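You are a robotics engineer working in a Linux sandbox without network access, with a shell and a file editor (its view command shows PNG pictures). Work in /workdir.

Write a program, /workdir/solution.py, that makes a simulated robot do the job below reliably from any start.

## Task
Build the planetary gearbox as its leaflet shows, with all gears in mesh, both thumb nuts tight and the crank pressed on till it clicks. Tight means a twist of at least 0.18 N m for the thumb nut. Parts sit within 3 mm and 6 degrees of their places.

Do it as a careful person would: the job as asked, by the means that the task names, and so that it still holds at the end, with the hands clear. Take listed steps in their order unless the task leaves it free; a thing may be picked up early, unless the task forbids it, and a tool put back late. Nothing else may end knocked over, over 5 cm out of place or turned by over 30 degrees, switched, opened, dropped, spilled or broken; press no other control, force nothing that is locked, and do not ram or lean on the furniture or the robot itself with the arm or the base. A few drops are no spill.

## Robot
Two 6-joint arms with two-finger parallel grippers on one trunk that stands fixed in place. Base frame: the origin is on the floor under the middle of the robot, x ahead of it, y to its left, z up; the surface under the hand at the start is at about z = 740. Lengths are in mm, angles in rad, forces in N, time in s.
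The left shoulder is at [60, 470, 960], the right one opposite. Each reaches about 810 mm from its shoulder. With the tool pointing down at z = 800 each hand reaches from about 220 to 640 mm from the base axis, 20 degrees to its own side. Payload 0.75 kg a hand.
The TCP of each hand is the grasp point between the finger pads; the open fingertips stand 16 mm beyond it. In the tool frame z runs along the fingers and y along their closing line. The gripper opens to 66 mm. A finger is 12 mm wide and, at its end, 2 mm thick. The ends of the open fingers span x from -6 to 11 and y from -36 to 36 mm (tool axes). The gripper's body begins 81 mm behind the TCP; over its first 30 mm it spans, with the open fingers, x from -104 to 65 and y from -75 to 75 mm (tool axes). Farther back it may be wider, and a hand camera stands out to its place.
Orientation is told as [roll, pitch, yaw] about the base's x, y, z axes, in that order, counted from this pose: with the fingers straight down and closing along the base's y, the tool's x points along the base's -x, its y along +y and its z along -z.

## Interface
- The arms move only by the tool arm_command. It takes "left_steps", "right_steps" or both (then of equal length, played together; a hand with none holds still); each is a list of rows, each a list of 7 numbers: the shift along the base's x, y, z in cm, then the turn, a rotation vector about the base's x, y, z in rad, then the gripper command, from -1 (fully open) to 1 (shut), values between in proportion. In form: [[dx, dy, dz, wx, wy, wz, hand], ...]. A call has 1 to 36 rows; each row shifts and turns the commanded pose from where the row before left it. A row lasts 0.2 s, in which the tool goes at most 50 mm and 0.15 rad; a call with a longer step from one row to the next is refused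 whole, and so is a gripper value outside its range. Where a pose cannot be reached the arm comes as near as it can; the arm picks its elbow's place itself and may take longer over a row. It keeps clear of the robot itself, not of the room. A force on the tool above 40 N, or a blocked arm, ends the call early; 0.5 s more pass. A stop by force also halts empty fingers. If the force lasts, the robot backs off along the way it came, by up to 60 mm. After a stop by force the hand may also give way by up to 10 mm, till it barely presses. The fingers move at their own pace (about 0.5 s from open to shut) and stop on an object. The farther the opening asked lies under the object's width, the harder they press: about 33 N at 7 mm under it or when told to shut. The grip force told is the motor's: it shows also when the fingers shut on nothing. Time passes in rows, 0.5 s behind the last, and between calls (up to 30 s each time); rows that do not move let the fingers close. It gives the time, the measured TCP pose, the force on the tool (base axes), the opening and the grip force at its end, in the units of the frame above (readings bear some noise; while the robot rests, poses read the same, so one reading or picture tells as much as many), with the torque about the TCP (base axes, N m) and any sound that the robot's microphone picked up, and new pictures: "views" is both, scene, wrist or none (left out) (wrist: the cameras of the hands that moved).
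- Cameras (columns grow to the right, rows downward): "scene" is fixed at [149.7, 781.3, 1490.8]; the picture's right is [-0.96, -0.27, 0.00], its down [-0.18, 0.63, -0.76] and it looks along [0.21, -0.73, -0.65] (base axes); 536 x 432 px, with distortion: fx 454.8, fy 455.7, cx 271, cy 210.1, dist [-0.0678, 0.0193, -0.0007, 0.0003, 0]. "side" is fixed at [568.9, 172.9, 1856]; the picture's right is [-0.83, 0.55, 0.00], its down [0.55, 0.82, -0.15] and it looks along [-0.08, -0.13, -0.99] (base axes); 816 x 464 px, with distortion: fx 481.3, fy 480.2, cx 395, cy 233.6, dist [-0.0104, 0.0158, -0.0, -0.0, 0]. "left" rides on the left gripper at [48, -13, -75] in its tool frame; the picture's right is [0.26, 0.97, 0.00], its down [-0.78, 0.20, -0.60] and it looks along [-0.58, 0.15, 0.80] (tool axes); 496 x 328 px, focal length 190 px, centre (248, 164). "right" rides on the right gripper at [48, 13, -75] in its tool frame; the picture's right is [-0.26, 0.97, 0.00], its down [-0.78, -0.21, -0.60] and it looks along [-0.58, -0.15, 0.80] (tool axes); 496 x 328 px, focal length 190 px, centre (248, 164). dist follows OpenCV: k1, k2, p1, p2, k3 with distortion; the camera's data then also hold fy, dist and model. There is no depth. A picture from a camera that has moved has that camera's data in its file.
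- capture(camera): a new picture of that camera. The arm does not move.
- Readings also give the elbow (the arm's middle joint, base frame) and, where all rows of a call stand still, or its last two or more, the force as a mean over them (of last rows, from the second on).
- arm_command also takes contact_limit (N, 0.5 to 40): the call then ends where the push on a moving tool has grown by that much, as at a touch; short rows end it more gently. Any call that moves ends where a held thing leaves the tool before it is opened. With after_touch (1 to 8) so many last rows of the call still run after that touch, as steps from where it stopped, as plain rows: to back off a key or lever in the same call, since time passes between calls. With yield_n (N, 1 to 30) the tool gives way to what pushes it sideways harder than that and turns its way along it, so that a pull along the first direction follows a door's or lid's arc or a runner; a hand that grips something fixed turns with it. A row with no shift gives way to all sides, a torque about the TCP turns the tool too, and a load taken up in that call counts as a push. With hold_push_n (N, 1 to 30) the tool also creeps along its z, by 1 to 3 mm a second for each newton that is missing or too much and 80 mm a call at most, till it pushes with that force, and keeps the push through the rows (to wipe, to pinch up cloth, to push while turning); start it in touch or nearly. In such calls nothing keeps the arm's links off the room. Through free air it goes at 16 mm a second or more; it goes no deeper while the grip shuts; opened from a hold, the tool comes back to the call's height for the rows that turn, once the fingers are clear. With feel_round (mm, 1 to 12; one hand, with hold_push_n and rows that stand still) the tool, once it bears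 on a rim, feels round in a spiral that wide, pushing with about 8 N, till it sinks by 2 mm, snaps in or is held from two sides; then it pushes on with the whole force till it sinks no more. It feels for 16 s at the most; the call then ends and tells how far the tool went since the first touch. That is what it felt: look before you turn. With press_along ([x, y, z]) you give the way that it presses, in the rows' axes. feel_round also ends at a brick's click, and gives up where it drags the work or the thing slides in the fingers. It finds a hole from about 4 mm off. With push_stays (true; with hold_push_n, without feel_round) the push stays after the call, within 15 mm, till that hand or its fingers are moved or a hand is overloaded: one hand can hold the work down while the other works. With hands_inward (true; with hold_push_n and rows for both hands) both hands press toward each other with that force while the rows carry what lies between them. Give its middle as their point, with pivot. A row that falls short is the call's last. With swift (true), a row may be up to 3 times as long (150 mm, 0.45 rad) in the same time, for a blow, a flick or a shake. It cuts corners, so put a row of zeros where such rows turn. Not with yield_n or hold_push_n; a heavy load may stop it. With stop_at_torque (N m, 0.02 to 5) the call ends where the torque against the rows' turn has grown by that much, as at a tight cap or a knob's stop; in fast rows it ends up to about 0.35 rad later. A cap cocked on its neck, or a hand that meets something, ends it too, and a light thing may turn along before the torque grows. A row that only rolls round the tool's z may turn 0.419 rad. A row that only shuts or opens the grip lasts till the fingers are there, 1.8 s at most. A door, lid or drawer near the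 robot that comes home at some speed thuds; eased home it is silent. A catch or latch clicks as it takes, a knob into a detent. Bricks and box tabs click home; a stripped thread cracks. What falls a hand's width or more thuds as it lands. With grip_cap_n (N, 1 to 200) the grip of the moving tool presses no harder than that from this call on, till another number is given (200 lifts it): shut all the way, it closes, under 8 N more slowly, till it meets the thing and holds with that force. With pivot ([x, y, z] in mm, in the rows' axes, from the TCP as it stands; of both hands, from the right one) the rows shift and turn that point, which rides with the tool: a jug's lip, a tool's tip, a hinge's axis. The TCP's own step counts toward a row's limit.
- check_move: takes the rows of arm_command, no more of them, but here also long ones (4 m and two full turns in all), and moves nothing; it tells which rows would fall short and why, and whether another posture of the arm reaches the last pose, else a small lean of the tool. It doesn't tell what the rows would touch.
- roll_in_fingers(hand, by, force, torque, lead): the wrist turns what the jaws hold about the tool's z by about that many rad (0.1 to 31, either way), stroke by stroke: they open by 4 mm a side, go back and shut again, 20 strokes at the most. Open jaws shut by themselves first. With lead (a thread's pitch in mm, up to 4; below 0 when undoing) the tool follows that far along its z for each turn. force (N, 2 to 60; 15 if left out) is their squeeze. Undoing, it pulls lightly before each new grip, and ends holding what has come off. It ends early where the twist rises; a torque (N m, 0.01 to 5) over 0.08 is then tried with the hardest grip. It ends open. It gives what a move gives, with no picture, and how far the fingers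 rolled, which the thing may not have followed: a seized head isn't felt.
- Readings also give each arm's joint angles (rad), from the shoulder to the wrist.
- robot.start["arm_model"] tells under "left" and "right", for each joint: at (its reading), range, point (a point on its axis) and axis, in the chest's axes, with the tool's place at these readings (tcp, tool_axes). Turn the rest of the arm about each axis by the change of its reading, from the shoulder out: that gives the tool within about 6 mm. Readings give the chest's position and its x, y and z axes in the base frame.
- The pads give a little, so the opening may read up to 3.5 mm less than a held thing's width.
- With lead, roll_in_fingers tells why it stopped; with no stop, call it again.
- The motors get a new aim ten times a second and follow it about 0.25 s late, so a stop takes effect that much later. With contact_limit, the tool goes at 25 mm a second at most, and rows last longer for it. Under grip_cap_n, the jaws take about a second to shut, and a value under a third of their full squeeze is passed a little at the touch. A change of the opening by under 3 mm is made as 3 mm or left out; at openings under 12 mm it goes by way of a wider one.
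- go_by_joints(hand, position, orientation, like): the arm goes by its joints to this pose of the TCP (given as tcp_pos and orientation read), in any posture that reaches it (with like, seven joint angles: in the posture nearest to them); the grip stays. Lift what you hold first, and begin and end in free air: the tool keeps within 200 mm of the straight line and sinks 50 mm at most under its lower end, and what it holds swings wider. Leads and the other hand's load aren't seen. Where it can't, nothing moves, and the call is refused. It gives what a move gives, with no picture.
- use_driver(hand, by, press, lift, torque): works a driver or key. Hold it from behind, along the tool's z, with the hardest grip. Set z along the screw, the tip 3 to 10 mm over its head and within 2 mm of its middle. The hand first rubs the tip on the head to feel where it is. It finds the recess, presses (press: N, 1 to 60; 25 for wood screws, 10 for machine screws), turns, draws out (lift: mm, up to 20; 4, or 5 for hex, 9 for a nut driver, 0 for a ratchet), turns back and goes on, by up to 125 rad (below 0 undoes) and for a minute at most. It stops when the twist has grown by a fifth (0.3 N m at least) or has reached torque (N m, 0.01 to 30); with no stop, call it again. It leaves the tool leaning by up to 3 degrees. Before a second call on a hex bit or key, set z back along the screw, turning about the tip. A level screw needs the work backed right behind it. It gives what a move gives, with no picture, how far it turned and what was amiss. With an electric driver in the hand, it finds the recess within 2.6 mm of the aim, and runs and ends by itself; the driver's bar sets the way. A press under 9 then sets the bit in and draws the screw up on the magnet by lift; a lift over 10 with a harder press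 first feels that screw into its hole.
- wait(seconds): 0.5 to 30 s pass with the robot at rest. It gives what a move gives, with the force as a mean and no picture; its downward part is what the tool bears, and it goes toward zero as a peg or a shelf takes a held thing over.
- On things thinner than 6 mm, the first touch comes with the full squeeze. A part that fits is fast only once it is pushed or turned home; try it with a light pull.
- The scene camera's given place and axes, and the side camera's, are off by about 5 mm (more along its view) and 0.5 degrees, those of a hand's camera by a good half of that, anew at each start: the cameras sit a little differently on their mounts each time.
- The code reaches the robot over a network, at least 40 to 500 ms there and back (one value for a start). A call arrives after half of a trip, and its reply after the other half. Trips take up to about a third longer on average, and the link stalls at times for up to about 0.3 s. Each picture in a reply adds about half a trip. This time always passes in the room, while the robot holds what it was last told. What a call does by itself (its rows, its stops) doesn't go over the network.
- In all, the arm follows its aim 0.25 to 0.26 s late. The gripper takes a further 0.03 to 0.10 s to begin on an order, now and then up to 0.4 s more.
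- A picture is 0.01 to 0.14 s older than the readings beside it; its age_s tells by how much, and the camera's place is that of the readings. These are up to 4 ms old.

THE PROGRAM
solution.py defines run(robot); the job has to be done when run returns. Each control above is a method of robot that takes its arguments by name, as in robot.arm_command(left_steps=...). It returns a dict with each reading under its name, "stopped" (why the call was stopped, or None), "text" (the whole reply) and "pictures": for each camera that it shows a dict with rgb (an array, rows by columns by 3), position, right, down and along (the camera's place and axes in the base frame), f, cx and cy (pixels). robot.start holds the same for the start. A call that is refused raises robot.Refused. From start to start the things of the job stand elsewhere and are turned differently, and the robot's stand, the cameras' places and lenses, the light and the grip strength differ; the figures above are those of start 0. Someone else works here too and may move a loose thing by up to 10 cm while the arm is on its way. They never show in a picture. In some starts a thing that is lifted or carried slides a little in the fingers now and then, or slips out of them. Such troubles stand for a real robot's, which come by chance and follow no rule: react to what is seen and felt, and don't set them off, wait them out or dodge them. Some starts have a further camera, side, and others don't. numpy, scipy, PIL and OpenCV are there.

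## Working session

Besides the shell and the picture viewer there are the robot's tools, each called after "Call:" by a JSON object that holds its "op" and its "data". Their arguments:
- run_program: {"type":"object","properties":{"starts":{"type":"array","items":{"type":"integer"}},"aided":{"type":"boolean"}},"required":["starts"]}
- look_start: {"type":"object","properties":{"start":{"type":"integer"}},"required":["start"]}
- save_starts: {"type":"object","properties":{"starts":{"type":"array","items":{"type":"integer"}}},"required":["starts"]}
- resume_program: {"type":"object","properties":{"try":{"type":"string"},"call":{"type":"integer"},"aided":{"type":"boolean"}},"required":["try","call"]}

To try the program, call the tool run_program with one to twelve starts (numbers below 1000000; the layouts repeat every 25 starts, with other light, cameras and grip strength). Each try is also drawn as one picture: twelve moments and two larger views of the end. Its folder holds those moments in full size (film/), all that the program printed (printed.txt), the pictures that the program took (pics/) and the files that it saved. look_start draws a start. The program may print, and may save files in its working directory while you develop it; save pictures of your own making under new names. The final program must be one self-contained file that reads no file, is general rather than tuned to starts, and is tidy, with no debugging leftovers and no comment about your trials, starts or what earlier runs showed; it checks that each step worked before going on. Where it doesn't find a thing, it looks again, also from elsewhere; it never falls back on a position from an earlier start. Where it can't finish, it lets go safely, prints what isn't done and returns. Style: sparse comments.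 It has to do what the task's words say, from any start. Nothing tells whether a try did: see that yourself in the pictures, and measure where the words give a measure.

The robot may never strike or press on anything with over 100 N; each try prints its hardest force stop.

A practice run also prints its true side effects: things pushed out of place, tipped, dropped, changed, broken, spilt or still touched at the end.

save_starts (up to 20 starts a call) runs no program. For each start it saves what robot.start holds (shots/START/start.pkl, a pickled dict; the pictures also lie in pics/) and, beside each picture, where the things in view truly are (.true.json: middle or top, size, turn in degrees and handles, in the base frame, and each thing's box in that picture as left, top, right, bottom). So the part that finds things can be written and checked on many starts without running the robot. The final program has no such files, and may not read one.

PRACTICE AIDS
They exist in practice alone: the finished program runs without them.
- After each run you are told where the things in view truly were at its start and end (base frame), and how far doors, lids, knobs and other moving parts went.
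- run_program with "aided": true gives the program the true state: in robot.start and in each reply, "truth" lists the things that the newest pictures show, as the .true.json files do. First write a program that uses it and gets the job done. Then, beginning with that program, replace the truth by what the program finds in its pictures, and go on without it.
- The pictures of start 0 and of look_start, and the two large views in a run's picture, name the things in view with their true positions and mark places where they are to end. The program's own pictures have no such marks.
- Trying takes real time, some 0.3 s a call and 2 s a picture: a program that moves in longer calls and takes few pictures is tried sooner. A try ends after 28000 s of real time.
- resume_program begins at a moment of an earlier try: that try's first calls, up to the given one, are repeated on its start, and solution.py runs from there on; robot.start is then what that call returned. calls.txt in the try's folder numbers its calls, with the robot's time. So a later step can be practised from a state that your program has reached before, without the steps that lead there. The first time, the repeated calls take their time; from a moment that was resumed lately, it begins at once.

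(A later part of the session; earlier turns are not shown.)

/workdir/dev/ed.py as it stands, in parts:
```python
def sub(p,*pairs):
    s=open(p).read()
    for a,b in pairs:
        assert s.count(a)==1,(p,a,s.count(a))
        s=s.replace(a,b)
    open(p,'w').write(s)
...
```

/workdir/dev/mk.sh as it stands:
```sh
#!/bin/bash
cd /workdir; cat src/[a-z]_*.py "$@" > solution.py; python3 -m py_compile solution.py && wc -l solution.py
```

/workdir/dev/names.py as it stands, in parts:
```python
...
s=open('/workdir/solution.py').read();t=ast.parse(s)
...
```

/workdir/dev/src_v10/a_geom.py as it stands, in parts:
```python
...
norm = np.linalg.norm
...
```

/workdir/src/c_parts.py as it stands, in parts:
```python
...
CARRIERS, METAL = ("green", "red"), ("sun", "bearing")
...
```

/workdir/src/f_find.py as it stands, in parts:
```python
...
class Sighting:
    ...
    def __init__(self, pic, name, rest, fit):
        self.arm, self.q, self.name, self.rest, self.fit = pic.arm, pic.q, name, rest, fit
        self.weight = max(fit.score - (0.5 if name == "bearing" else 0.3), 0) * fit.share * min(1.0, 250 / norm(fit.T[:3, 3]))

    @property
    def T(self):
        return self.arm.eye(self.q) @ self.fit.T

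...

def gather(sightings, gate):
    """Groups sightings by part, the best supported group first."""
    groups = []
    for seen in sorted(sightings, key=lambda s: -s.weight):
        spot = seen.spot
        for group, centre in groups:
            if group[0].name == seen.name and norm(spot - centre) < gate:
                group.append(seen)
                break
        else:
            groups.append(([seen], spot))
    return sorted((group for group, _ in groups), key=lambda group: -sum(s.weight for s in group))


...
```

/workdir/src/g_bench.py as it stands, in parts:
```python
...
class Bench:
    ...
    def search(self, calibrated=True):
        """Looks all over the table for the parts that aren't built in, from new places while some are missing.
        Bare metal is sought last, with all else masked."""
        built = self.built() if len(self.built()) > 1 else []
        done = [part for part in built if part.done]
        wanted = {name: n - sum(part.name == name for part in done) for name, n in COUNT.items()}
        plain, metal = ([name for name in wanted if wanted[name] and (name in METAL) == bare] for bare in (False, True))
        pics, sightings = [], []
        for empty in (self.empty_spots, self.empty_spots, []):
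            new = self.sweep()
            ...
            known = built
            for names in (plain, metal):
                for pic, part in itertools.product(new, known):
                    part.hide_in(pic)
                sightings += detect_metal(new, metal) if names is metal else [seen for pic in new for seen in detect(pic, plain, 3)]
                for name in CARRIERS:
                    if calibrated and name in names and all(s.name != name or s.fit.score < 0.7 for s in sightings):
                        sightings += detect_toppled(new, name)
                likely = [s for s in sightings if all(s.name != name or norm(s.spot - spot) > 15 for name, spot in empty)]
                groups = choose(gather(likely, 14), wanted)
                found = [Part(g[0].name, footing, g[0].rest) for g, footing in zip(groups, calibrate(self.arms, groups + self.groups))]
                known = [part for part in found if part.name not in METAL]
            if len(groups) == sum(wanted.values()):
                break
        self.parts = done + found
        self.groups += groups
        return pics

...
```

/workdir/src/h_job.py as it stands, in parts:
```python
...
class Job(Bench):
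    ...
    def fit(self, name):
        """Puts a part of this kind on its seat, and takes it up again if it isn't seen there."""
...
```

```bash
cd /workdir; cat src/h_job.py
```

```text
# ---------------------------------------------------------------- the job

ORDER = ["bearing", "green", "ring", *["planet"] * 3, "red", "ring", *["planet"] * 3, "sun", "bridge", "nut", "nut", "crank"]
# The height of each part's underside on the base, and how far above it the part first meets its guide.
SEAT = dict(bearing=[10], green=[19], ring=[31, 51], planet=[36] * 3 + [56] * 3, red=[36], sun=[56], bridge=[71], nut=[79, 79], crank=[81])
ENTRY = dict(bearing=[55], green=[46], ring=[61, 41], planet=[15] * 6, red=[29], sun=[14], bridge=[21], nut=[13, 13], crank=[12])
# How far above its seat a part may be let go; the fingers take it as deep as they fit.
DROPS = dict(planet=(4, 5.5, 7, 8.5), red=(6,), nut=(6,), crank=(1,))
# No higher above its seat than this, any part is safely on its guide.
GUIDED = 9.0
# How far above its seat a part may seem to stand; a nut rests on its thread, the bearing shows poorly.
LEEWAY = dict(nut=10.5, bearing=20.0)
# How far the hand may end beside its aim with the part on its guide; a planet's carrier may turn.
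ASIDE = dict(ring=2.8, bridge=2.8, nut=2.8, planet=7.0)
# Where to aim beside the seat, try by try: along the tool's x and y, and turned, in mm at the studs.
NUDGES = [-0.5, 0, 0] + 1.4 * np.array([(0, 0, 0), (0, 0, 0), (-1, 0, 0), (1, 0, 0), (0, 0, 1), (0, 0, -1), (0, 1, 0), (0, -1, 0),
                                        (-2, 0, 0), (2, 0, 0), (0, 0, 2), (0, 0, -2)])
# The score of a good fit of the gearbox, by the number of its rings.
GOOD_FIT = (0.62, 0.5, 0.37)
STROKE = 2.85
# The twist to aim for, with a margin for its noisy reading.
TWIST = 0.3
# Small moves of the gearbox to try when it isn't seen at its place, the least first.
SHIFTS = [flat_pose(step * x, step * y, 0, step * turn / 90) for step, most in ((4.5, 1), (9, 6))
          for x, y, turn in sorted(itertools.product(range(-most, most + 1), repeat=3), key=norm)]


class Job(Bench):
    # ------------------------------------------------ bringing the base within reach of both arms

    @property
    def home(self):
        return np.array([max(352.0, self.put_area[0, 0] + 80), 0.0])

    def home_cost(self, T):
        """Zero where both arms reach the post from above, and an arm with a nut on its side reaches both studs."""
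        sides = {np.sign(nut.T[1, 3]) for nut in self.named("nut")} or {1}
        yaw = min(max(abs(wrap(yaw_of(T) - side * 35 * DEG, PI)) - 22 * DEG, 0) for side in sides)
        return max(norm(T[:2, 3] - self.home) - 15, 0) / 20 + yaw / (10 * DEG)

    @staticmethod
    def way(A, B, steps):
        turn = wrap(yaw_of(B) - yaw_of(A))
        return [flat_pose(*(A[:2, 3] + s * (B - A)[:2, 3]), yaw=yaw_of(A) + s * turn) for s in np.linspace(0, 1, steps)]

    def in_the_way(self, goal):
        way, found = self.way(self.base.T, goal, 9), []
        for part in self.loose():
            points = part.points[::5]
            gaps = [(np.abs(apply(inv(T), points)[:, :2]) - PLATE).max(1).min() for T in way]
            hemmed_in = part.middle[0] < goal[0, 3] and abs(part.middle[1] - goal[1, 3]) < 60
            if hemmed_in or (gaps < np.r_[0, 8, np.full(6, 14), 22]).any():
                found.append(part)
        return found

    def plan_base(self):
        """The next move of the base: its grasp, its goal and the parts that lie in the way."""
        base, plans = self.base, []
        grasps = self.grasps(base, LEANS)
        for x, y, yaw in itertools.product((-6, 0, 6), (-7, 0, 7), np.arange(-170, 181, 10) * DEG):
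            goal = flat_pose(*(self.home + [x, y]), yaw=yaw)
            turn = abs(wrap(yaw - yaw_of(base.T)))
            if turn < 100 * DEG:
                blockers, home = self.in_the_way(goal), self.home_cost(goal)
                plans.append((len(blockers) + 0.3 * turn + (home + 3) * (home > 0) + norm([x, y]) / 30, goal, blockers))
        for _, goal, blockers in sorted(plans, key=lambda plan: plan[0]):
            for grasp in grasps:
                if all(grasp.arm.room(shifted(T, 40 * UP) @ grasp.T) > 0.03 for T in self.way(base.T, goal, 5)[:0:-1]):
                    return grasp, goal, blockers
        raise Trouble("the base is out of reach")

    def bring_base(self):
        for _ in range(14):
            if self.home_cost(self.base.T) < 0.5:
                self.base.seat = np.eye(4)
                return
            self.base.seat = None
            grasp, goal, blockers = self.plan_base()
            if blockers:
                keep_out = [apply(T, self.base.shape.skin * [1.08, 1.1, 1]) for T in self.way(self.base.T, goal, 9)]
                movable = [part for part in blockers if self.grasps(part, LEANS)] or blockers
                self.move_aside(movable[0], self.grasps, self.arms, keep_out)
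            else:
                self.move_base(grasp, goal)
        raise Trouble("the base couldn't be brought within reach")

    def move_base(self, grasp, goal):
        """Carries the base by its post, just off the table."""
        base, arm = self.base, grasp.arm
        self.pick(base, grasp)
        lag, way = arm.lag.copy(), self.way(base.T, goal, 6)
        for T in way[:1] + way + [goal]:
            arm.go(shifted(T, 12 * UP) @ inv(arm.carried), pace=10)
        arm.lag = lag
        arm.go(goal @ inv(arm.carried), pace=3, free=False)
        base.T = on_table(arm.tool @ arm.carried)
        self.let_go(arm, grasp.opening, 70)
        if not self.inspect(arm, base):
            raise Trouble("the base isn't where it was put")

    # ------------------------------------------------ seats

    def seats(self, name):
        """The poses on the base that the next part of this kind may take."""
        level = len(self.built(name))
        z, turns = SEAT[name][level], np.arange(0, 360, 30) * DEG
        if name in ("ring", "bridge"):
            return [flat_pose(0, 0, z, yaw) for yaw in (0, PI)]
        if name == "nut":
            far = np.sign(self.base.T[0, 0])
            return [flat_pose((-far if level else far) * STUD_X, 0, z, yaw) for yaw in turns]
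        if name in ("red", "sun"):
            carrier = self.built("green" if name == "red" else "red")[0]
            return [flat_pose(0, 0, z, 4 * yaw_of(carrier.seat) + yaw) for yaw in turns]
        if name == "planet":
            carrier = self.built("green" if level < 3 else "red")[0]
            pins = apply(flat_pose(0, 0, z, yaw_of(carrier.seat)), PINS)
            free = [pin for pin in pins if all(norm(p.seat[:3, 3] - pin) > 15 for p in self.built(name))]
            return [flat_pose(*pin, 15 * DEG - 2 * heading(pin) + yaw) for pin in free for yaw in turns]
        return [flat_pose(0, 0, z, yaw) for yaw in turns]

    def best_seat(self, part, arm, hold, opening):
        """The cost and the pose of the handiest seat for a part with the tool at hold."""
        others = self.obstacles(self.base.middle, [part])
        drop = DROPS.get(part.name, [0])[-1]
        rise = ENTRY[part.name][len(self.built(part.name))] + 25 - drop
        return min(((self.reach_cost(arm, self.base.T @ shifted(seat, drop * UP) @ hold, opening, others, rise, 0.2), seat)
                    for seat in self.seats(part.name)), key=lambda pair: pair[0])

    def takers(self, part):
        """The arms that could seat this part."""
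        upright = Part(part.name, part.footing)
        grasps = [Grasp(arm, upright, middle, closing + flip, width, 0)
                  for arm in self.arms for middle, closing, width in holds(part.name, 0) for flip in (0, PI)]
        return [arm for arm in self.arms
                if any(self.best_seat(part, arm, g.T, g.width + 5)[0] < np.inf for g in grasps if g.arm is arm)] or self.arms

    def plan_fit(self, parts):
        """The best way to take one of these parts straight to its seat: the part and its grasp, or None."""
        plans = []
        for part in parts:
            grasps = [] if part.rest else self.grasps(part)
            if part.name == "ring":
                # The camera looks past the fingers to one side, where it then sees one of the ring's ears.
                grasps = [g for g in grasps if inv(g.T)[1, 3] * g.arm.side < 0]
            for arm in self.arms:
                for grasp in [g for g in grasps if g.arm is arm][:1 if PERIOD[part.name] < 1 else 12]:
                    plans.append((grasp.cost + self.best_seat(part, arm, grasp.T, grasp.width + 5)[0], part, grasp))
        cost, *plan = min(plans, key=lambda plan: plan[0], default=[np.inf])
        return plan if cost < np.inf else None

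    def fetch(self, name):
        """Takes a part of this kind in a grasp that can seat it, after moving or turning it where need be."""
        for _ in range(7):
            parts = self.loose(name)
            if not parts:
                raise Trouble(f"the {name} wasn't found")
            plan = self.plan_fit(parts)
            if plan:
                self.pick(*plan)
                return plan
            part = min(parts, key=lambda p: min((g.cost for g in self.grasps(p, LEANS)), default=np.inf))
            if not part.rest:
                self.move_aside(part, lambda p: self.plan_fit([p]), self.takers(part))
            elif self.tipping_grasps(part):
                self.tip_up(part)
            else:
                self.move_aside(part, self.tipping_grasps, self.arms)
        raise Trouble(f"the {name} can't be taken to its seat")

    @staticmethod
    def way_up(part):
        """The axis about which a part has tipped over, and its next rest: on its side if it lies farther over, else upright."""
        tilt = rotvec(RESTS[part.name][part.rest][:3, :3])
        return unit(tilt).round(), int(norm(tilt) > 100 * DEG)

    def tipping_grasps(self, part):
        axis, rest = self.way_up(part)
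        return [g for g in self.grasps(part, (-44, -36, -29, 38, 29, 21))
                if (RESTS[part.name][rest] @ g.T)[2, 2] < -0.3 and abs(axis @ g.T[:3, 1]) > 0.9]

    def tip_up(self, part):
        axis, rest = self.way_up(part)
        serves, takers = (self.tipping_grasps, self.arms) if rest else (lambda p: self.plan_fit([p]), self.takers(part))
        if not self.move(part, self.tipping_grasps(part), serves, takers, rest=rest, tips=np.outer([0, 9, 18, 27], axis) * DEG):
            raise Trouble(f"the {part.name} didn't turn over")

    # ------------------------------------------------ fitting

    def place_gearbox(self, T):
        for part in self.built():
            part.T = T @ part.seat

    def match_gearbox(self, pic, T, reaches=(7, 4, 2), turn=0.1):
        """The fit of the base and of what is fixed to it, near the pose T."""
        back = inv(pic.eye)
        level = back @ flat_pose(*T[:3, 3], yaw_of(T))
        fixed = [part for part in self.built() if part.done and part.name in ("base", "ring", "bridge")]
        screens = [(part.shape, level @ part.seat) for part in self.built() if part not in fixed]
        screens += [(part.shape, back @ part.T) for part in [pic.arm.held] if part]
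        return fit_pose(pic, [(part.shape, part.seat) for part in fixed], level, [6, 6, 2, 0.008, 0.008, turn], screens, reaches)

    def find_gearbox(self, pic, guesses, tries):
        """Places the gearbox by the picture, trying ever farther round the guesses while nothing fits well."""
        fit = max((self.match_gearbox(pic, T, (5, 3, 2)) for T in guesses), key=lambda fit: fit.score)
        least, good = max(fit.score + 0.08, 0.33), GOOD_FIT[sum(ring.done for ring in self.built("ring"))]
        for k, (shift, T) in enumerate(itertools.islice(itertools.product(SHIFTS, guesses), tries)):
            if fit.score > good + 0.1 * (k < 60):
                break
            other = self.match_gearbox(pic, T @ shift)
            if other.score > max(least, fit.score):
                fit = max(other, self.match_gearbox(pic, pic.eye @ other.T), key=lambda fit: fit.score)
        if fit.score < 0.3:
            raise Trouble("the base isn't where it was")
        self.place_gearbox(pic.eye @ fit.T)

    def refind_gearbox(self):
        """Looks for the gearbox from farther off."""
        was = self.base.T
        pic = self.scan(self.handiest_arm(pose(was[:3, 3] + 100 * UP, DOWN)), [self.base.middle])[0]
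        plates = [T for T, _, _ in candidates(pic, "base", np.clip([was[:2, 3] - 150, was[:2, 3] + 150], *AREA))]
        self.find_gearbox(pic, [was] + [flat_pose(*T[:2, 3], yaw=yaw_of(was) + wrap(yaw_of(T) - yaw_of(was), PI)) for T in plates], 1500)

    def locate(self, arm, guesses=(), keep_turn=False):
        """Refits the gearbox, the turn of its top stage and the held part. Gives the picture."""
        pic = arm.look()
        if arm.held:
            self.check_hold(arm, pic)
        if keep_turn:
            self.place_gearbox(pic.eye @ self.match_gearbox(pic, self.base.T, (5, 3, 2), 0.001).T)
        else:
            self.find_gearbox(pic, [self.base.T, *guesses], 300)
        if self.built("green") and not self.built("sun"):
            self.match_stage(pic)
        return pic

    def match_stage(self, pic):
        """Finds how far the top carrier has turned; its planets roll along in their ring."""
        carrier = (self.built("red") or self.built("green"))[0]
        stage = [carrier] + [planet for planet in self.built("planet") if planet.seat[2, 3] > carrier.seat[2, 3] + 5]
        back = inv(pic.eye)
        screens = [(p.shape, back @ p.T) for p in self.built() + [pic.arm.held] if p and p not in stage]

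        def seats(turn):
            return [flat_pose(0, 0, 0, turn) @ p.seat @ flat_pose(0, 0, 0, 0 if p is carrier else -3 * turn) for p in stage]

        def score(turn):
            parts = [(p.shape, seat) for p, seat in zip(stage, seats(turn))]
            return fit_pose(pic, parts, back @ self.base.T, [0.3, 0.3, 0.3, 0.003, 0.003, 0.001], screens, (2,)).score
        for most in (9, 60):
            best, turn = max((score(turn), turn) for turn in np.arange(-most, most + 1) * DEG)
            if best > 0.3:
                break
        if best > 0.21:
            for part, seat in zip(stage, seats(turn)):
                part.seat = seat
            self.place_gearbox(self.base.T)

    def nearest_seat(self, name, seat):
        return min(self.seats(name), key=lambda other: norm(offset(seat, other) * [1, 1, 1, 30, 30, 30]))

    def line_up(self, part, grasp, nudge):
        """Brings the held part just over its guide. Gives its seat and the tool's pose for it.
        The bridge hides the studs there, so it is first held across them to see how the base is turned."""
        arm, entry = grasp.arm, ENTRY[part.name][len(self.built(part.name))]
        seat = self.best_seat(part, arm, inv(arm.carried), grasp.width + 5)[1]

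        def target(height):
            T = self.base.T @ seat @ flat_pose(0, 0, entry + height, nudge[2] / STUD_X)
            return T @ inv(arm.carried) @ pose([*nudge[:2], 0])
        self.latest = part, grasp, seat, inv(self.base.T) @ target(0)
        askew = -0.6 * np.sign(arm.side * arm.solve(target(25))[5]) if part.name == "bridge" else 0
        self.travel(arm, self.aloft(arm, target(25) @ pose(R=rot_z(askew)), TABLE + 125))
        for k, (height, across) in enumerate(((14, 1.5), (4.5, 0.8), (4.5, 0.5))):
            self.locate(arm, keep_turn=bool(k and askew))
            seat = self.nearest_seat(part.name, seat)
            if arm.room(target(height)) < -0.1 or target(height)[2, 2] > -np.cos(13 * DEG):
                raise Trouble(f"the {part.name} has turned too far in the fingers")
            arm.descend(target(height), across, 2)
        return seat, target(-entry)

    def twist_in(self, arm, T):
        """Turns a caught part to and fro till it sinks, and lowers it on to T."""
        caught = arm.tool[2, 3]
        for angle in (0.1, -0.2, 0.3, -0.4):
            if arm.roll(angle, pace=0.04) or arm.tool[2, 3] < caught - 2.5:
                break
        self.lower(arm, T)

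    def insert(self, part, grasp):
        """Lowers the held part to its seat, and lines it up anew while it catches. Gives that seat."""
        arm = grasp.arm
        for nudge in NUDGES:
            seat, seated = self.line_up(part, grasp, nudge)
            others = self.obstacles(self.base.middle, [part])
            for drop in DROPS.get(part.name, [0]):
                T = shifted(seated, drop * UP)
                if hand_gap(T, grasp.width + 5, others) > 0.5:
                    break
            slack = min(4, GUIDED - drop)
            if self.lower(arm, T) > slack and PERIOD[part.name] < PI:
                self.twist_in(arm, T)
            miss = arm.miss(T)
            if -miss[2] < slack and norm(miss[:2]) < ASIDE.get(part.name, 4.5):
                return seat
        raise Trouble(f"the {part.name} doesn't go in")

    def is_seated(self, arm, part):
        """Looks whether a built part stands on its seat."""
        pic = self.locate(arm)
        back = inv(pic.eye)
        screens = [(shape, back @ T) for shape, T in self.screens(part.middle, [part])]
        fits = {z: fit_pose(pic, [(part.shape, np.eye(4))], back @ shifted(part.T, z * UP), [0.7, 0.7, 4, 0.03, 0.03, 0.15], screens, (5, 3, 2))
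                for z in (0, 6, 13)}
        fit = fits[max(fits, key=lambda z: fits[z].score - 0.004 * z)]
        off = offset(part.T, pic.eye @ fit.T)
        return fit.score > 0.33 and norm(off[:2]) < 2.8 and off[2] < LEEWAY.get(part.name, 4.5)

    def set_in(self, part, grasp):
        """Lets the held part go on its seat, and lifts the hand to where it sees the gearbox."""
        part.seat = self.insert(part, grasp)
        part.T = self.base.T @ part.seat
        self.latest = part, grasp, part.seat, inv(self.base.T) @ grasp.arm.tool
        self.let_go(grasp.arm, grasp.width + 5, 115 - part.seat[2, 3])

    def come_back(self):
        """Goes over the latest part again; it isn't on the table, so it is still on the gearbox."""
        part, grasp, seat, left_at = self.latest
        part.seat, part.T = seat, self.base.T @ seat
        self.parts.append(part)
        self.use(grasp.arm)
        grasp.arm.set_opening(grasp.width + 5)
        self.travel(grasp.arm, self.aloft(grasp.arm, self.base.T @ left_at, TABLE + 140))

    def fit(self, name):
        """Puts a part of this kind on its seat, and takes it up again if it isn't seen there."""
        if len(self.built()) < 2:
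            self.bring_base()
        if self.latest and not self.latest[0].done and len(self.named(name)) < COUNT[name]:
            self.come_back()
        else:
            self.set_in(*self.fetch(name))
        for _ in range(3):
            part, grasp, _, left_at = self.latest
            if self.is_seated(grasp.arm, part):
                return part
            grasp.arm.descend(self.base.T @ left_at, 1.0, tries=3)
            self.close_on(part, grasp)
            part.seat = None
            self.set_in(part, grasp)
        raise Trouble(f"the {name} doesn't stay on its seat")

    def build(self, name):
        part = self.fit(name)
        if name == "crank":
            self.press_on()
        part.done = True

    # ------------------------------------------------ nuts and crank

    def handiest_arm(self, T):
        arm = max(self.arms, key=lambda arm: min(arm.room(arm.rolled(shifted(T, z * UP), 0)) for z in (0, 25)) + 0.1 * (arm is self.active))
        self.use(arm)
        return arm

    def screw_down(self):
        """Turns the latest nut down its stud, stroke by stroke, till it is tight."""
        nut = self.latest[0]

        def over_nut(height):
            return pose(apply(self.base.T, [*nut.seat[:2, 3], 86 + TIP + height]), DOWN)
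        arm, drags, peaks, stopped, guesses = self.handiest_arm(over_nut(0)), [], [], None, []
        arm.set_opening(39)
        self.travel(arm, arm.rolled(over_nut(25), 0))
        self.locate(arm)
        for _ in range(22):
            arm.go(arm.rolled(over_nut(4), -STROKE))
            drags.append(-arm.twist)
            self.locate(arm, guesses)
            arm.descend(arm.rolled(over_nut(0), -STROKE), 0.7, 1.5)
            arm.rest(arm.rolled(over_nut(0), -STROKE))
            arm.open_to(0)
            if abs(arm.width - 24.5) > 4:
                self.let_go(arm, 39)
                raise Trouble("the nut wasn't gripped")
            if stopped:
                peaks.append(self.tighten(arm, np.mean(drags)))
                guesses = [turned(self.base.T, -a * DEG * UP, nut.T[:3, 3]) for a in (7, 14, 21, 28, 35)]
                if max(peaks) > max(TWIST - 0.02 * len(peaks), 0.21):
                    self.let_go(arm, 39, 20)
                    self.locate(arm, guesses)
                    return
            if not stopped or peaks[-1] < 0.06:
                stopped = arm.roll(STROKE - arm.side * arm.q[5], still=0, stop_at_torque=0.12)
            self.let_go(arm, 39, 4)
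        raise Trouble("the nut doesn't get tight")

    @staticmethod
    def tighten(arm, drag):
        """Turns on in small steps while the twist grows, bearing down so that the base stays put.
        Gives the most twist that the nut took."""
        arm.rest(push=9)
        twists, means = [], [0.0]
        for step in range(60):
            arm.roll(0.03)
            twists.append(arm.twist - drag)
            means.append(sum(twists[-4:]) / 4)
            if means[-1] > TWIST or step > np.argmax(means) + 8:
                break
        return max(means)

    def press_on(self):
        """Presses on the crank's hub with a fingertip on either side of the shaft, till it clicks."""
        crank, grasp = self.latest[:2]
        arm = grasp.arm

        def over_hub(height):
            return shifted(crank.T @ grasp.T, (9 + height) * UP)
        arm.set_opening(17)
        self.travel(arm, over_hub(20))
        for height in (8, 4, 3):
            self.locate(arm)
            arm.descend(over_hub(height), 0.5, 1.5)
        arm.clicked = False
        self.lower(arm, over_hub(0))
        for push in range(8, 44, 3):
            if arm.clicked or arm.rest(over_hub(0), push):
                break
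        arm.rest(over_hub(0))
        arm.go(over_hub(30), pace=10)
        if not arm.clicked:
            raise Trouble("the crank didn't click")

    # ------------------------------------------------ the whole job

    def free_hands(self):
        for arm in self.arms:
            if arm.held and arm.width > 3:
                self.put(arm, arm.taken_from)
            arm.held = None

    def recover(self):
        """Frees the hands and looks at everything anew."""
        self.free_hands()
        if len(self.built()) > 1:
            self.refind_gearbox()
        self.search()

    def attempt(self, step):
        self.empty_spots = []
        for tries in range(7):
            try:
                if tries:
                    self.recover()
                return step()
            except (Trouble, self.robot.Refused) as error:
                trouble = error
        raise Trouble(trouble)

    def retire(self):
        for action in (self.free_hands, *(functools.partial(self.park, arm) for arm in self.arms)):
            try:
                action()
            except (Trouble, self.robot.Refused) as trouble:
                print(f"While clearing the hands: {trouble}.")


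def run(robot):
    job = Job(robot)
    to_do = [("finding the parts", job.survey), ("placing the base", job.bring_base)]
    for name in ORDER:
        to_do += [(f"the {name}", functools.partial(job.build, name))] + [("tightening the nut", job.screw_down)] * (name == "nut")
    try:
        while to_do:
            job.attempt(to_do[0][1])
            del to_do[0]
    except Trouble as trouble:
        print(f"Stopped because {trouble}. Not done: {', '.join(what for what, _ in to_do)}.")
    job.retire()
```

```bash
cd /workdir; cat > /tmp/p.py <<'EOF'
exec(open('/workdir/dev/ed.py').read())
sub(G,("""                likely = [s for s in sightings if all(s.name != name or norm(s.spot - spot) > 15 for name, spot in empty)]
""","""                likely = [s for s in sightings if s.clear or all(s.name != name or norm(s.spot - spot) > 15 for name, spot in empty)]
"""),("""            if len(groups) == sum(wanted.values()):
""","""            if sum(support(group) > 0.1 for group in groups) == sum(wanted.values()):
"""),("from new places while some are missing.","from new places while some are in doubt."))
sub(F,("""min(1.0, 250 / norm(fit.T[:3, 3]))
""","""min(1.0, 250 / norm(fit.T[:3, 3]))
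        self.clear = name not in METAL and fit.score > 0.55
"""),("""def gather(sightings, gate):""","""def support(group):
    return sum(seen.weight for seen in group)


def gather(sightings, gate):"""),("key=lambda group: -sum(s.weight for s in group))","key=support, reverse=True)"))
EOF
python3 /tmp/p.py; dev/mk.sh; python3 dev/names.py; cat dev/t8.py; cat src/e_arm.py; ls runs | tail -5
```

```text
1919 solution.py
undefined set()
attrs set()
unused ['run']
def hook(cls,name,after=None,before=None):
    f=getattr(cls,name)
    def g(self,*a,**k):
        if before: before(self,*a,**k)
        r=f(self,*a,**k)
        if after: after(self,r,*a,**k)
        return r
    setattr(cls,name,g)
LINES=[];SHORT=[]
def note(*a,loud=False):
    s=f'[{PROXY[0].n}] '+' '.join(str(x) for x in a);LINES.append(s);rec('note',text=s,n=PROXY[0].n)
    open('notes.txt','a').write(s+'\n')
    if loud: SHORT.append(s)
def r1(x): return np.round(x,1)
hook(Bench,'pick',lambda B,r,p,g:note('pick',p.name,g.arm.name,'lean',round(g.lean/DEG),'at',r1(p.T[:3,3]),'w',g.arm.width,'cost',r1(g.cost)))
hook(Bench,'put',lambda B,r,a,T:note('put',r1(T[:3,3])))
hook(Bench,'search',lambda B,r,*a,**k:note('search',len(B.parts),[n for n in COUNT if len(B.named(n))!=COUNT[n]],loud=len(B.parts)!=17))
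hook(Bench,'lower',lambda B,r,a,T:note('lower',a.held and a.held.name,'short',r1(r),'miss',r1(a.miss(T)[:2]),'F',a.force))
hook(Job,'insert',lambda B,r,p,g:note('inserted',p.name,r1((inv(B.base.T)@g.arm.tool@g.arm.carried)[:3,3]-r[:3,3])))
def _seated(B,r,a,p):
    f=max((e for e in LOG[-3:] if e['kind']=='fit'),key=lambda e:e['score']);o=offset(p.T,f['eye']@f['T'])
    note('stands',p.name,r1(o[2]),r,'score %.2f'%f['score'],r1(o[:2]),truth(p.name,p.middle),loud=not r)
hook(Job,'is_seated',_seated)
_learn=Arm.learn
def learn(s,way,far):
    a=s.aim;_learn(s,way,far)
    d=(s.forward(s.aim)-s.forward(a))[:3,3]
    if norm(d)>5: note('reaim',r1(d),loud=norm(d)>20)
Arm.learn=learn
_t=Job.tighten
def tighten(arm,drag):
    r=_t(arm,drag);note('tighten',round(r,2),'drag',round(drag,2));return r
Job.tighten=staticmethod(tighten)
_ch=Bench.check_hold
def check_hold(B,arm,pic):
    g=arm.gripped;_ch(B,arm,pic)
    if not np.allclose(arm.gripped,g): d=offset(pose([2.6,0,12]),arm.gripped@inv(g)@pose([2.6,0,12]));note('slid',arm.held.name,r1(d[:3]),r1(d[3:]/DEG),loud=True)
Bench.check_hold=check_hold
_play=Arm.play
def play(self,aims,still=1,**o):
    r=_play(self,aims,still,**o)
    if r and 'torque grew' not in r: note('STOP',r[:130],loud='feel_round' not in o)
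    if 'feel_round' in o: note('feel',[l for l in self.reply['text'].split('\n') if 'first touch' in l],r is None,loud=False);SHORT.append(f'[{PROXY[0].n}] feel '+self.held.name)
    if self.reply.get('heard'): note('heard',self.reply['heard'],self.force,loud=True)
    return r
Arm.play=play
_init=Trouble.__init__
Trouble.__init__=lambda s,m:(note('TROUBLE',m,loud=isinstance(m,str)),_init(s,m))[1]
FIRST=[0];RESUME=[None]
def run(robot):
    robot=PROXY[0]=Proxy(robot);rec('start',reply=robot.start)
    try:
        job=load_state(RESUME[0],robot) if RESUME[0] else Job(robot)
        if RESUME[0]: robot.n=int(RESUME[0].split('state')[-1][:-4]);DEBUG[0]=True
        to_do=[("finding the parts",job.survey),("placing the base",job.bring_base)]
        for name in ORDER: to_do+=[(f"the {name}", functools.partial(job.build, name))]+[("tightening the nut", job.screw_down)]*(name=="nut")
        try:
            for k in range(getattr(job,'k',0),len(to_do)):
                note('STEP',k,to_do[k][0]);job.attempt(to_do[k][1]);DEBUG[0]=True;job.k=k+1;save_state(job)
                if k==0: note('crank',[(p.rest,r1(p.T[:2,3]),round(yaw_of(p.T)/DEG)) for p in job.named('crank')],'leaflet',r1(job.leaflet[0]),r1(job.leaflet[-23]))
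            SHORT.append('DONE')
        except Abort: SHORT.append('ABORTED at '+to_do[k][0]);return
        except Trouble as e: SHORT.append(f'FAILED at {to_do[k][0]}: {e}')
        job.retire()
    finally:
        dump();print(' | '.join(SHORT)[-900:])


# ---------------------------------------------------------------- the hand

OPEN, TIP = 66.0, 16.0
SEEN_AT = np.array([0.0, -0.48, 1.0])


def prism(profile, y0, y1):
    return np.array([[x, y, z] for y in (y0, y1) for x, z in profile], float)


# Convex blocks in the tool's axes; a finger's y counts from its pad.
FINGER = [np.vstack([prism([(-2.5, 16), (8, 16)], 0, 1.6), prism([(-21.5, -40), (19.5, -40)], 5.3, 25)]),
          prism([(19, -39), (25, -47), (27.6, -52), (27.6, -57), (24, -60.5), (19, -61), (-24, -61), (-21.5, -40)], 6, 25),
          prism([(20, -60), (22, -78), (-24, -78), (-24, -60)], 6, 26)]
BODY = [prism([(-40, -79), (40, -79), (40, -150), (-40, -150)], -76, 76),
        prism([(-104, -81), (-40, -81), (-40, -150), (-110, -150)], -28, 28),
        prism([(38, -70), (66, -78), (70, -130), (38, -130)], -36, 36)]
OUTLINE = np.vstack([(block + [0, OPEN / 2, 0]) * [1, side, 1] for block in FINGER for side in (-1, 1)]
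                    + [np.linspace(a, b, 6) for block in BODY for a, b in itertools.combinations(block, 2)])
# The front and the top of the robot's deck, with the margin that the robot keeps from it.
DECK = np.array([161.0, 882.0])
FINGER_PLANES, BODY_PLANES = ([np.unique(ConvexHull(b).equations.round(4), axis=0) for b in part] for part in (FINGER, BODY))


def hand_gap(T, width, points, enough=15.0):
    """How far the points stay from the hand with its tool at T."""
    P = apply(inv(T), points)
    P[:, 1] = np.abs(P[:, 1])
    beside = P[(P[:, 1] < width / 2 + 26 + enough) & (np.abs(P[:, 0]) < 28 + enough) & (P[:, 2] < TIP + enough)] - [0, width / 2, 0]
    behind = P[P[:, 2] < enough - 70]
    low = apply(T, np.vstack(BODY))[:, 2].min() - TABLE - 10
    return min(low, *((Q @ planes[:, :3].T + planes[:, 3]).max(1).min(initial=enough)
                      for Q, blocks in ((beside, FINGER_PLANES), (behind, BODY_PLANES)) for planes in blocks))


class FingerLines:
    """The long straight edges of the open fingers, as the hand's camera sees them."""
    paint = "black"

    def __init__(self, width):
        rows = []
        for a, b, out in (([8.95, 3.07, 12], [15.5, 16.69, -20], 1), ([-4.07, 0.6, 11], [-18.15, 4.34, -30], -1)):
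            for side in (-1, 1):
                P = (np.linspace(a, b, 32) + [0, width / 2, 0]) * [1, side, 1]
                rows.append(np.c_[P, np.tile(np.r_[unit(P[-1] - P[0]), out, 0.5 * out * side, 0], (32, 1))])
        self.rows = np.vstack(rows)

    def outline(self, eye):
        return self.rows[:, :3], self.rows[:, 3:6], self.rows[:, 6:], np.ones(len(self.rows), bool)


# ---------------------------------------------------------------- the arms

class Trouble(Exception):
    pass


class Arm:
    """One arm. Poses are true ones as far as its calibration knows; q are joint readings."""
    LOW = np.array([-2.9, -1.7, 0.4, -2.9, 0.16, -2.98])
    HIGH = np.array([2.9, 1.21, 2.95, 2.9, 2.12, 2.98])
    PLAY = np.array([5.5, 12.5, 5, 2, 2, 4.5]) * 1e-3
    STIFFNESS = np.array([150, 200, 170, 100, 150, 10])
    # Doubts of the calibration: joint zeros, the shoulder's place, the hand's seat.
    DOUBT = np.r_[np.full(6, 2.5 * DEG), np.full(3, 3.0), np.full(3, 1.5), np.full(3, 0.4 * DEG)]

    def __init__(self, robot, name):
        self.robot, self.name = robot, name
        self.side = -1 if name == "left" else 1
        self.shoulder = np.array([60.0, -470.0 * self.side, 960.0])
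        self.errors = np.zeros(len(self.DOUBT))
        self.grip, self.clicked = -1.0, False
        # The held part, its grasp, its pose in the tool's frame as last seen and as gripped, and where it lay.
        self.held = self.grasp = self.carried = self.gripped = self.taken_from = None
        self.take(robot.start)
        self.mount = self.told_mount = inv(self.reading) @ Picture(robot.start["pictures"][name]).read
        self.forget_aim()

    def take(self, reply):
        turn = Rotation.from_euler("xyz", reply[self.name + "_orientation"]).as_matrix()
        self.reading = pose(reply[self.name + "_tcp_pos"], turn @ DOWN)
        self.q = self.joints(self.reading)
        self.width = reply[self.name + "_gripper_width"]
        self.force = np.array(reply[self.name + "_ft_force"])
        self.twist = -np.dot(reply[self.name + "_ft_torque"], self.reading[:3, 2])
        self.clicked |= any(sound in str(reply.get("heard")) for sound in ("snap", "click"))
        self.reply = reply

    @staticmethod
    def lifted(q):
        """The aim that leaves the joints at q under the arm's own weight."""
        upper, fore = 60 * np.cos(q[1]) + 300 * np.sin(q[1]), 300 * np.sin(q[1] + q[2])
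        return q - 1e-3 * np.array([0, 0.065 * (upper + fore) - 9, 0.04 * fore - 4, 0, 0, 0])

    def forget_aim(self, lost=False):
        """After a stop the robot aims at where the arm is, or else the aim is lost till the next free move.
        The lag is each joint's, falling and rising."""
        self.aim, self.lag, self.lost = self.lifted(self.q), np.array([self.PLAY, -self.PLAY]), lost

    def forward(self, q):
        R = rot_z(self.side * q[0]) @ rot_y(q[1])
        p = self.shoulder + R @ [60, 0, 300]
        R = R @ rot_y(q[2])
        wrist = p + 300 * R[:, 2]
        R = R @ rot_z(self.side * q[3]) @ rot_y(q[4]) @ rot_z(self.side * q[5])
        return pose(wrist + 200 * R[:, 2], R)

    def joints(self, T):
        w = T[:3, 3] - 200 * T[:3, 2] - self.shoulder
        upper, crook = np.hypot(60, 300), np.arctan2(60, 300)
        bend = np.arccos(np.clip((w @ w - upper ** 2 - 300 ** 2) / (600 * upper), -1, 1))
        lift = np.arctan2(norm(w[:2]), w[2]) - np.arctan2(300 * np.sin(bend), upper + 300 * np.cos(bend))
        M = (rot_z(heading(w)) @ rot_y(lift + bend)).T @ T[:3, :3]
        return np.array([self.side * heading(w), lift - crook, bend + crook, self.side * heading(M[:, 2]),
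                         np.arccos(np.clip(M[2, 2], -1, 1)), self.side * np.arctan2(M[2, 1], -M[2, 0])])

    def tool_at(self, q, errors=None):
        e = self.errors if errors is None else errors
        return nudged(shifted(self.forward(q + e[:6]), e[6:9]), e[9:15])

    @property
    def tool(self):
        return self.tool_at(self.q)

    def solve(self, T):
        e = self.errors
        return self.joints(shifted(T, -e[6:9]) @ inv(nudged(np.eye(4), e[9:15]))) - e[:6]

    def room(self, T):
        """How far the joints stay from their ends at T, in rad, or the hand from the deck; below zero it is out of reach."""
        q = self.solve(T)
        return min((q - self.LOW).min(), (self.HIGH - q).min(), self.deck_gap(q) / 250 if T[0, 3] < 340 else np.inf)

    def deck_gap(self, q):
        return (apply(self.forward(q), OUTLINE)[:, ::2] - DECK).max(1).min() - 6

    def too_far(self, T):
        q = self.solve(T)
        return q[1] > self.HIGH[1] or q[2] < self.LOW[2] or q[4] > self.HIGH[4]

    def straight(self, q0, q1, shares):
        p0, p1 = self.forward(q0)[:3, 3], self.forward(q1)[:3, 3]
        return [self.joints(pose(p0 + s * (p1 - p0), self.forward(q0 + s * (q1 - q0))[:3, :3])) for s in shares]

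    def path(self, poses, pace):
        """Joint readings row by row, straight from pose to pose and eased at both ends."""
        rows, q0 = [], self.q
        for T in poses:
            q1 = self.solve(T)
            move = offset(self.forward(q0), self.forward(q1))
            n = int(max(norm(move[:3]) / pace, norm(move[3:]) / 0.11, abs(q1[5] - q0[5]) / 0.11)) + 1
            steps = np.r_[0.4, np.ones(n - 1), 0.7, 0.3] if n > 1 else np.ones(1)
            rows += self.straight(q0, q1, np.cumsum(steps) / steps.sum())
            q0 = q1
        return rows

    def go(self, *poses, pace=32.0, free=True, **options):
        """Moves through the poses, aiming beyond each joint's friction. Tells why it stopped, if it did."""
        aims, last, way = [], self.q, np.zeros(6)
        for q in self.path(poses, pace):
            moves = np.abs(q - last) > 4e-4
            way = np.where(moves, np.sign(q - last), way)
            last = np.where(moves, q, last)
            aims.append(self.lifted(q) - self.lag.mean(0) + way * (self.lag[0] - self.lag[1]) / 2)
        before = self.q
        stopped = self.play(aims, **options)
        if free and not stopped:
            self.learn(way, np.abs(self.q - before).max() > 0.05)
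        return stopped

    def learn(self, way, far):
        if far:
            self.lag = 0.4 * self.lag + 0.6 * np.array([self.PLAY, -self.PLAY])
        seen = self.lifted(self.q) - self.aim
        miss = seen - np.select([way < 0, way > 0], self.lag, np.clip(seen, *self.lag[::-1]))
        if self.lost or norm(offset(self.forward(self.q), self.forward(self.q - miss))[:3]) > 25:
            self.aim, self.lost = self.aim + miss, far
            return
        self.lag = self.lag + miss * (0.3 if far else np.where([way < 0, way > 0], 0.45, 0.2)) * (way != 0)
        middle = self.lag.mean(0)
        play = np.clip((self.lag[0] - self.lag[1]) / 2, 0.4 * self.PLAY, 1.8 * self.PLAY)
        # A lasting lag is a drift of the robot's aim from the sum of the rows, unless the base weighs on the hand.
        drift = middle * (0 if self.held and self.held.name == "base" else 0.4)
        self.aim, self.lag = self.aim + drift, np.array([middle + play, middle - play]) - drift

    def play(self, aims, still=1, **options):
        rows, A = [], self.forward(self.aim)
        for q in aims:
            B = self.forward(q)
            shift, turn = B[:3, 3] - A[:3, 3], rotvec(B[:3, :3] @ A[:3, :3].T)
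            n = int(max(norm(shift) / 48, norm(turn) / 0.145)) + 1
            rows += [[*(shift / n / 10), *(turn / n), self.grip]] * n
            A = B
        rows += [[0, 0, 0, 0, 0, 0, self.grip]] * still
        for k in range(0, len(rows), 36):
            self.take(self.robot.arm_command(**{self.name + "_steps": rows[k:k + 36]}, **options))
            short = next((why for key, why in self.reply.items() if "out of reach" in key), None)
            if self.reply["stopped"] or short:
                self.forget_aim(lost=bool(short))
                return self.reply["stopped"] or short
        self.aim = aims[-1] if aims else self.aim
        return None

    def roll(self, angle, pace=0.144, **options):
        """Turns the tool about its z by the last joint alone."""
        n = int(abs(angle) / pace) + 1
        return self.play([self.aim + np.eye(6)[5] * self.side * angle * k / n for k in range(1, n + 1)], **options)

    def rolled(self, T, angle):
        """T turned about its z till the last joint stands at that angle."""
        return T @ pose(R=rot_z(angle - self.side * self.solve(T)[5]))

    def rest(self, T=None, push=0.0):
        """Aims so that the arm would rest at T, or where it is, pushing straight down with that force."""
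        q = self.q if T is None else self.solve(T)
        lever = np.array([self.forward(q + step)[2, 3] for step in 1e-3 * np.eye(6)]) - self.forward(q)[2, 3]
        return self.play([self.lifted(q) - self.lag.mean(0) - push * lever / self.STIFFNESS], still=2)

    def miss(self, T):
        return T[:3, 3] - self.tool[:3, 3]

    def descend(self, T, across=0.6, height=1.2, tries=7):
        """Comes down to T again and again till it is met, so that the joints bear the way they will go on."""
        for _ in range(tries):
            miss = self.miss(T)
            if norm(miss[:2]) < across and abs(miss[2]) < height and norm(offset(self.tool, T)[3:]) < 0.02:
                break
            stopped = self.go(shifted(T, 9 * UP), T, pace=5)
            if stopped:
                raise Trouble(f"the {self.name} hand was stopped: {stopped}")

    def set_opening(self, width):
        self.grip = float(np.clip(1 - 2 * width / OPEN, -1, 1))

    def open_to(self, width, **options):
        self.set_opening(width)
        return self.play([], still=3, **options)

    def look(self):
        return self.view(self.robot.capture(camera=self.name)["pictures"][self.name])

    def view(self, shot):
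        """A picture of the hand's camera, with its place and with the fingers masked."""
        pic = Picture(shot)
        pic.arm, pic.q = self, self.joints(pic.read @ inv(self.told_mount))
        hidden = np.zeros(pic.free.shape, np.uint8)
        for side in (-1, 1):
            for block, margin in zip(FINGER, (4, 9, 12)):
                uv = pic.project(apply(inv(self.mount), (block + [0, self.width / 2, 0]) * [1, side, 1]))
                hull = cv2.convexHull(np.clip(uv, -3000, 3000).round().astype(np.int32))
                cv2.fillConvexPoly(hidden, hull, 1)
                cv2.polylines(hidden, [hull], True, 1, margin)
        pic.free = 1 - hidden.astype(np.float32)
        v, u = np.nonzero(pic.free[::4, ::4])
        eye = pic.eye
        rays = pic.rays(4 * np.c_[u, v]) @ eye[:3, :3].T
        x = eye[0, 3] + rays[:, 0] * (eye[2, 3] - TABLE) / np.maximum(-rays[:, 2], 1e-3)
        near = (x > 250) & (x < 660)
        if near.sum() > 400:
            pic.balance(pic.raw[4 * v[near], 4 * u[near]])
        return pic

    def eye(self, q, errors=None):
        return self.tool_at(q, errors) @ self.mount

    def find_mount(self, shots):
        """Where the camera sits, from how the open fingers show in its pictures."""
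        lines, told = [(FingerLines(self.width), np.eye(4))], inv(self.told_mount)
        spread, found = [3, 3, 3, 0.001, 0.001, 0.001], []
        for shot in shots:
            pic = Picture(shot)
            fits = [fit_pose(pic, lines, nudged(told, [x, y, 0, 0, 0, 0]), spread, reaches=(10, 5, 2), prior=told)
                    for x, y in ((0, 0), (4, 0), (-4, 0), (0, 4), (0, -4))]
            best = max(fits, key=lambda fit: fit.score)
            if best.score > 0.55:
                found.append(offset(told, best.T))
        if found:
            self.mount = inv(nudged(told, np.median(found, 0)))

    def viewpoint(self, point, distance, turn=0.0, lean=0.0):
        """A tool pose within reach that shows the point clear of the fingers, or None."""
        out = heading(point - self.shoulder)
        for tilt in np.arange(lean, 56 * DEG, 5 * DEG):
            R = rot_z(out) @ rot_y(-tilt) @ rot_z(turn - out) @ DOWN
            T = pose(point - R @ apply(self.mount, distance * unit(SEEN_AT)), R)
            if self.room(T) > 0.05:
                return T
        return None
050_start23
051_start19
052_start46
053_start46
054_start46
```

```bash
cd /workdir; cp -r src dev/src_v11; OMP_NUM_THREADS=1 timeout 400 python3 dev/srch.py 049:43 1 45 planet sun nut bearing; dev/mk.sh dev/wrap.py dev/t8.py
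```

```text
17 88s [('nut', 0, array([627.,  36.]), 7, np.float64(3.28)), ('planet', 0, array([ 646., -330.]), 6, np.float64(1.74)), ('planet', 0, array([578., -89.]), 7, np.float64(1.58)), ('planet', 0, array([ 572., -271.]), 5, np.float64(1.48)), ('nut', 0, array([622., 278.]), 4, np.float64(1.39)), ('planet', 0, array([ 305., -220.]), 2, np.float64(0.7)), ('planet', 0, array([309., -56.]), 1, np.float64(0.19)), ('planet', 0, array([ 394., -446.]), 1, np.float64(0.18)), ('sun', 0, array([ 437., -337.]), 4, np.float64(0.99)), ('bearing', 0, array([ 550., -352.]), 5, np.float64(0.86))]
2059 solution.py
```

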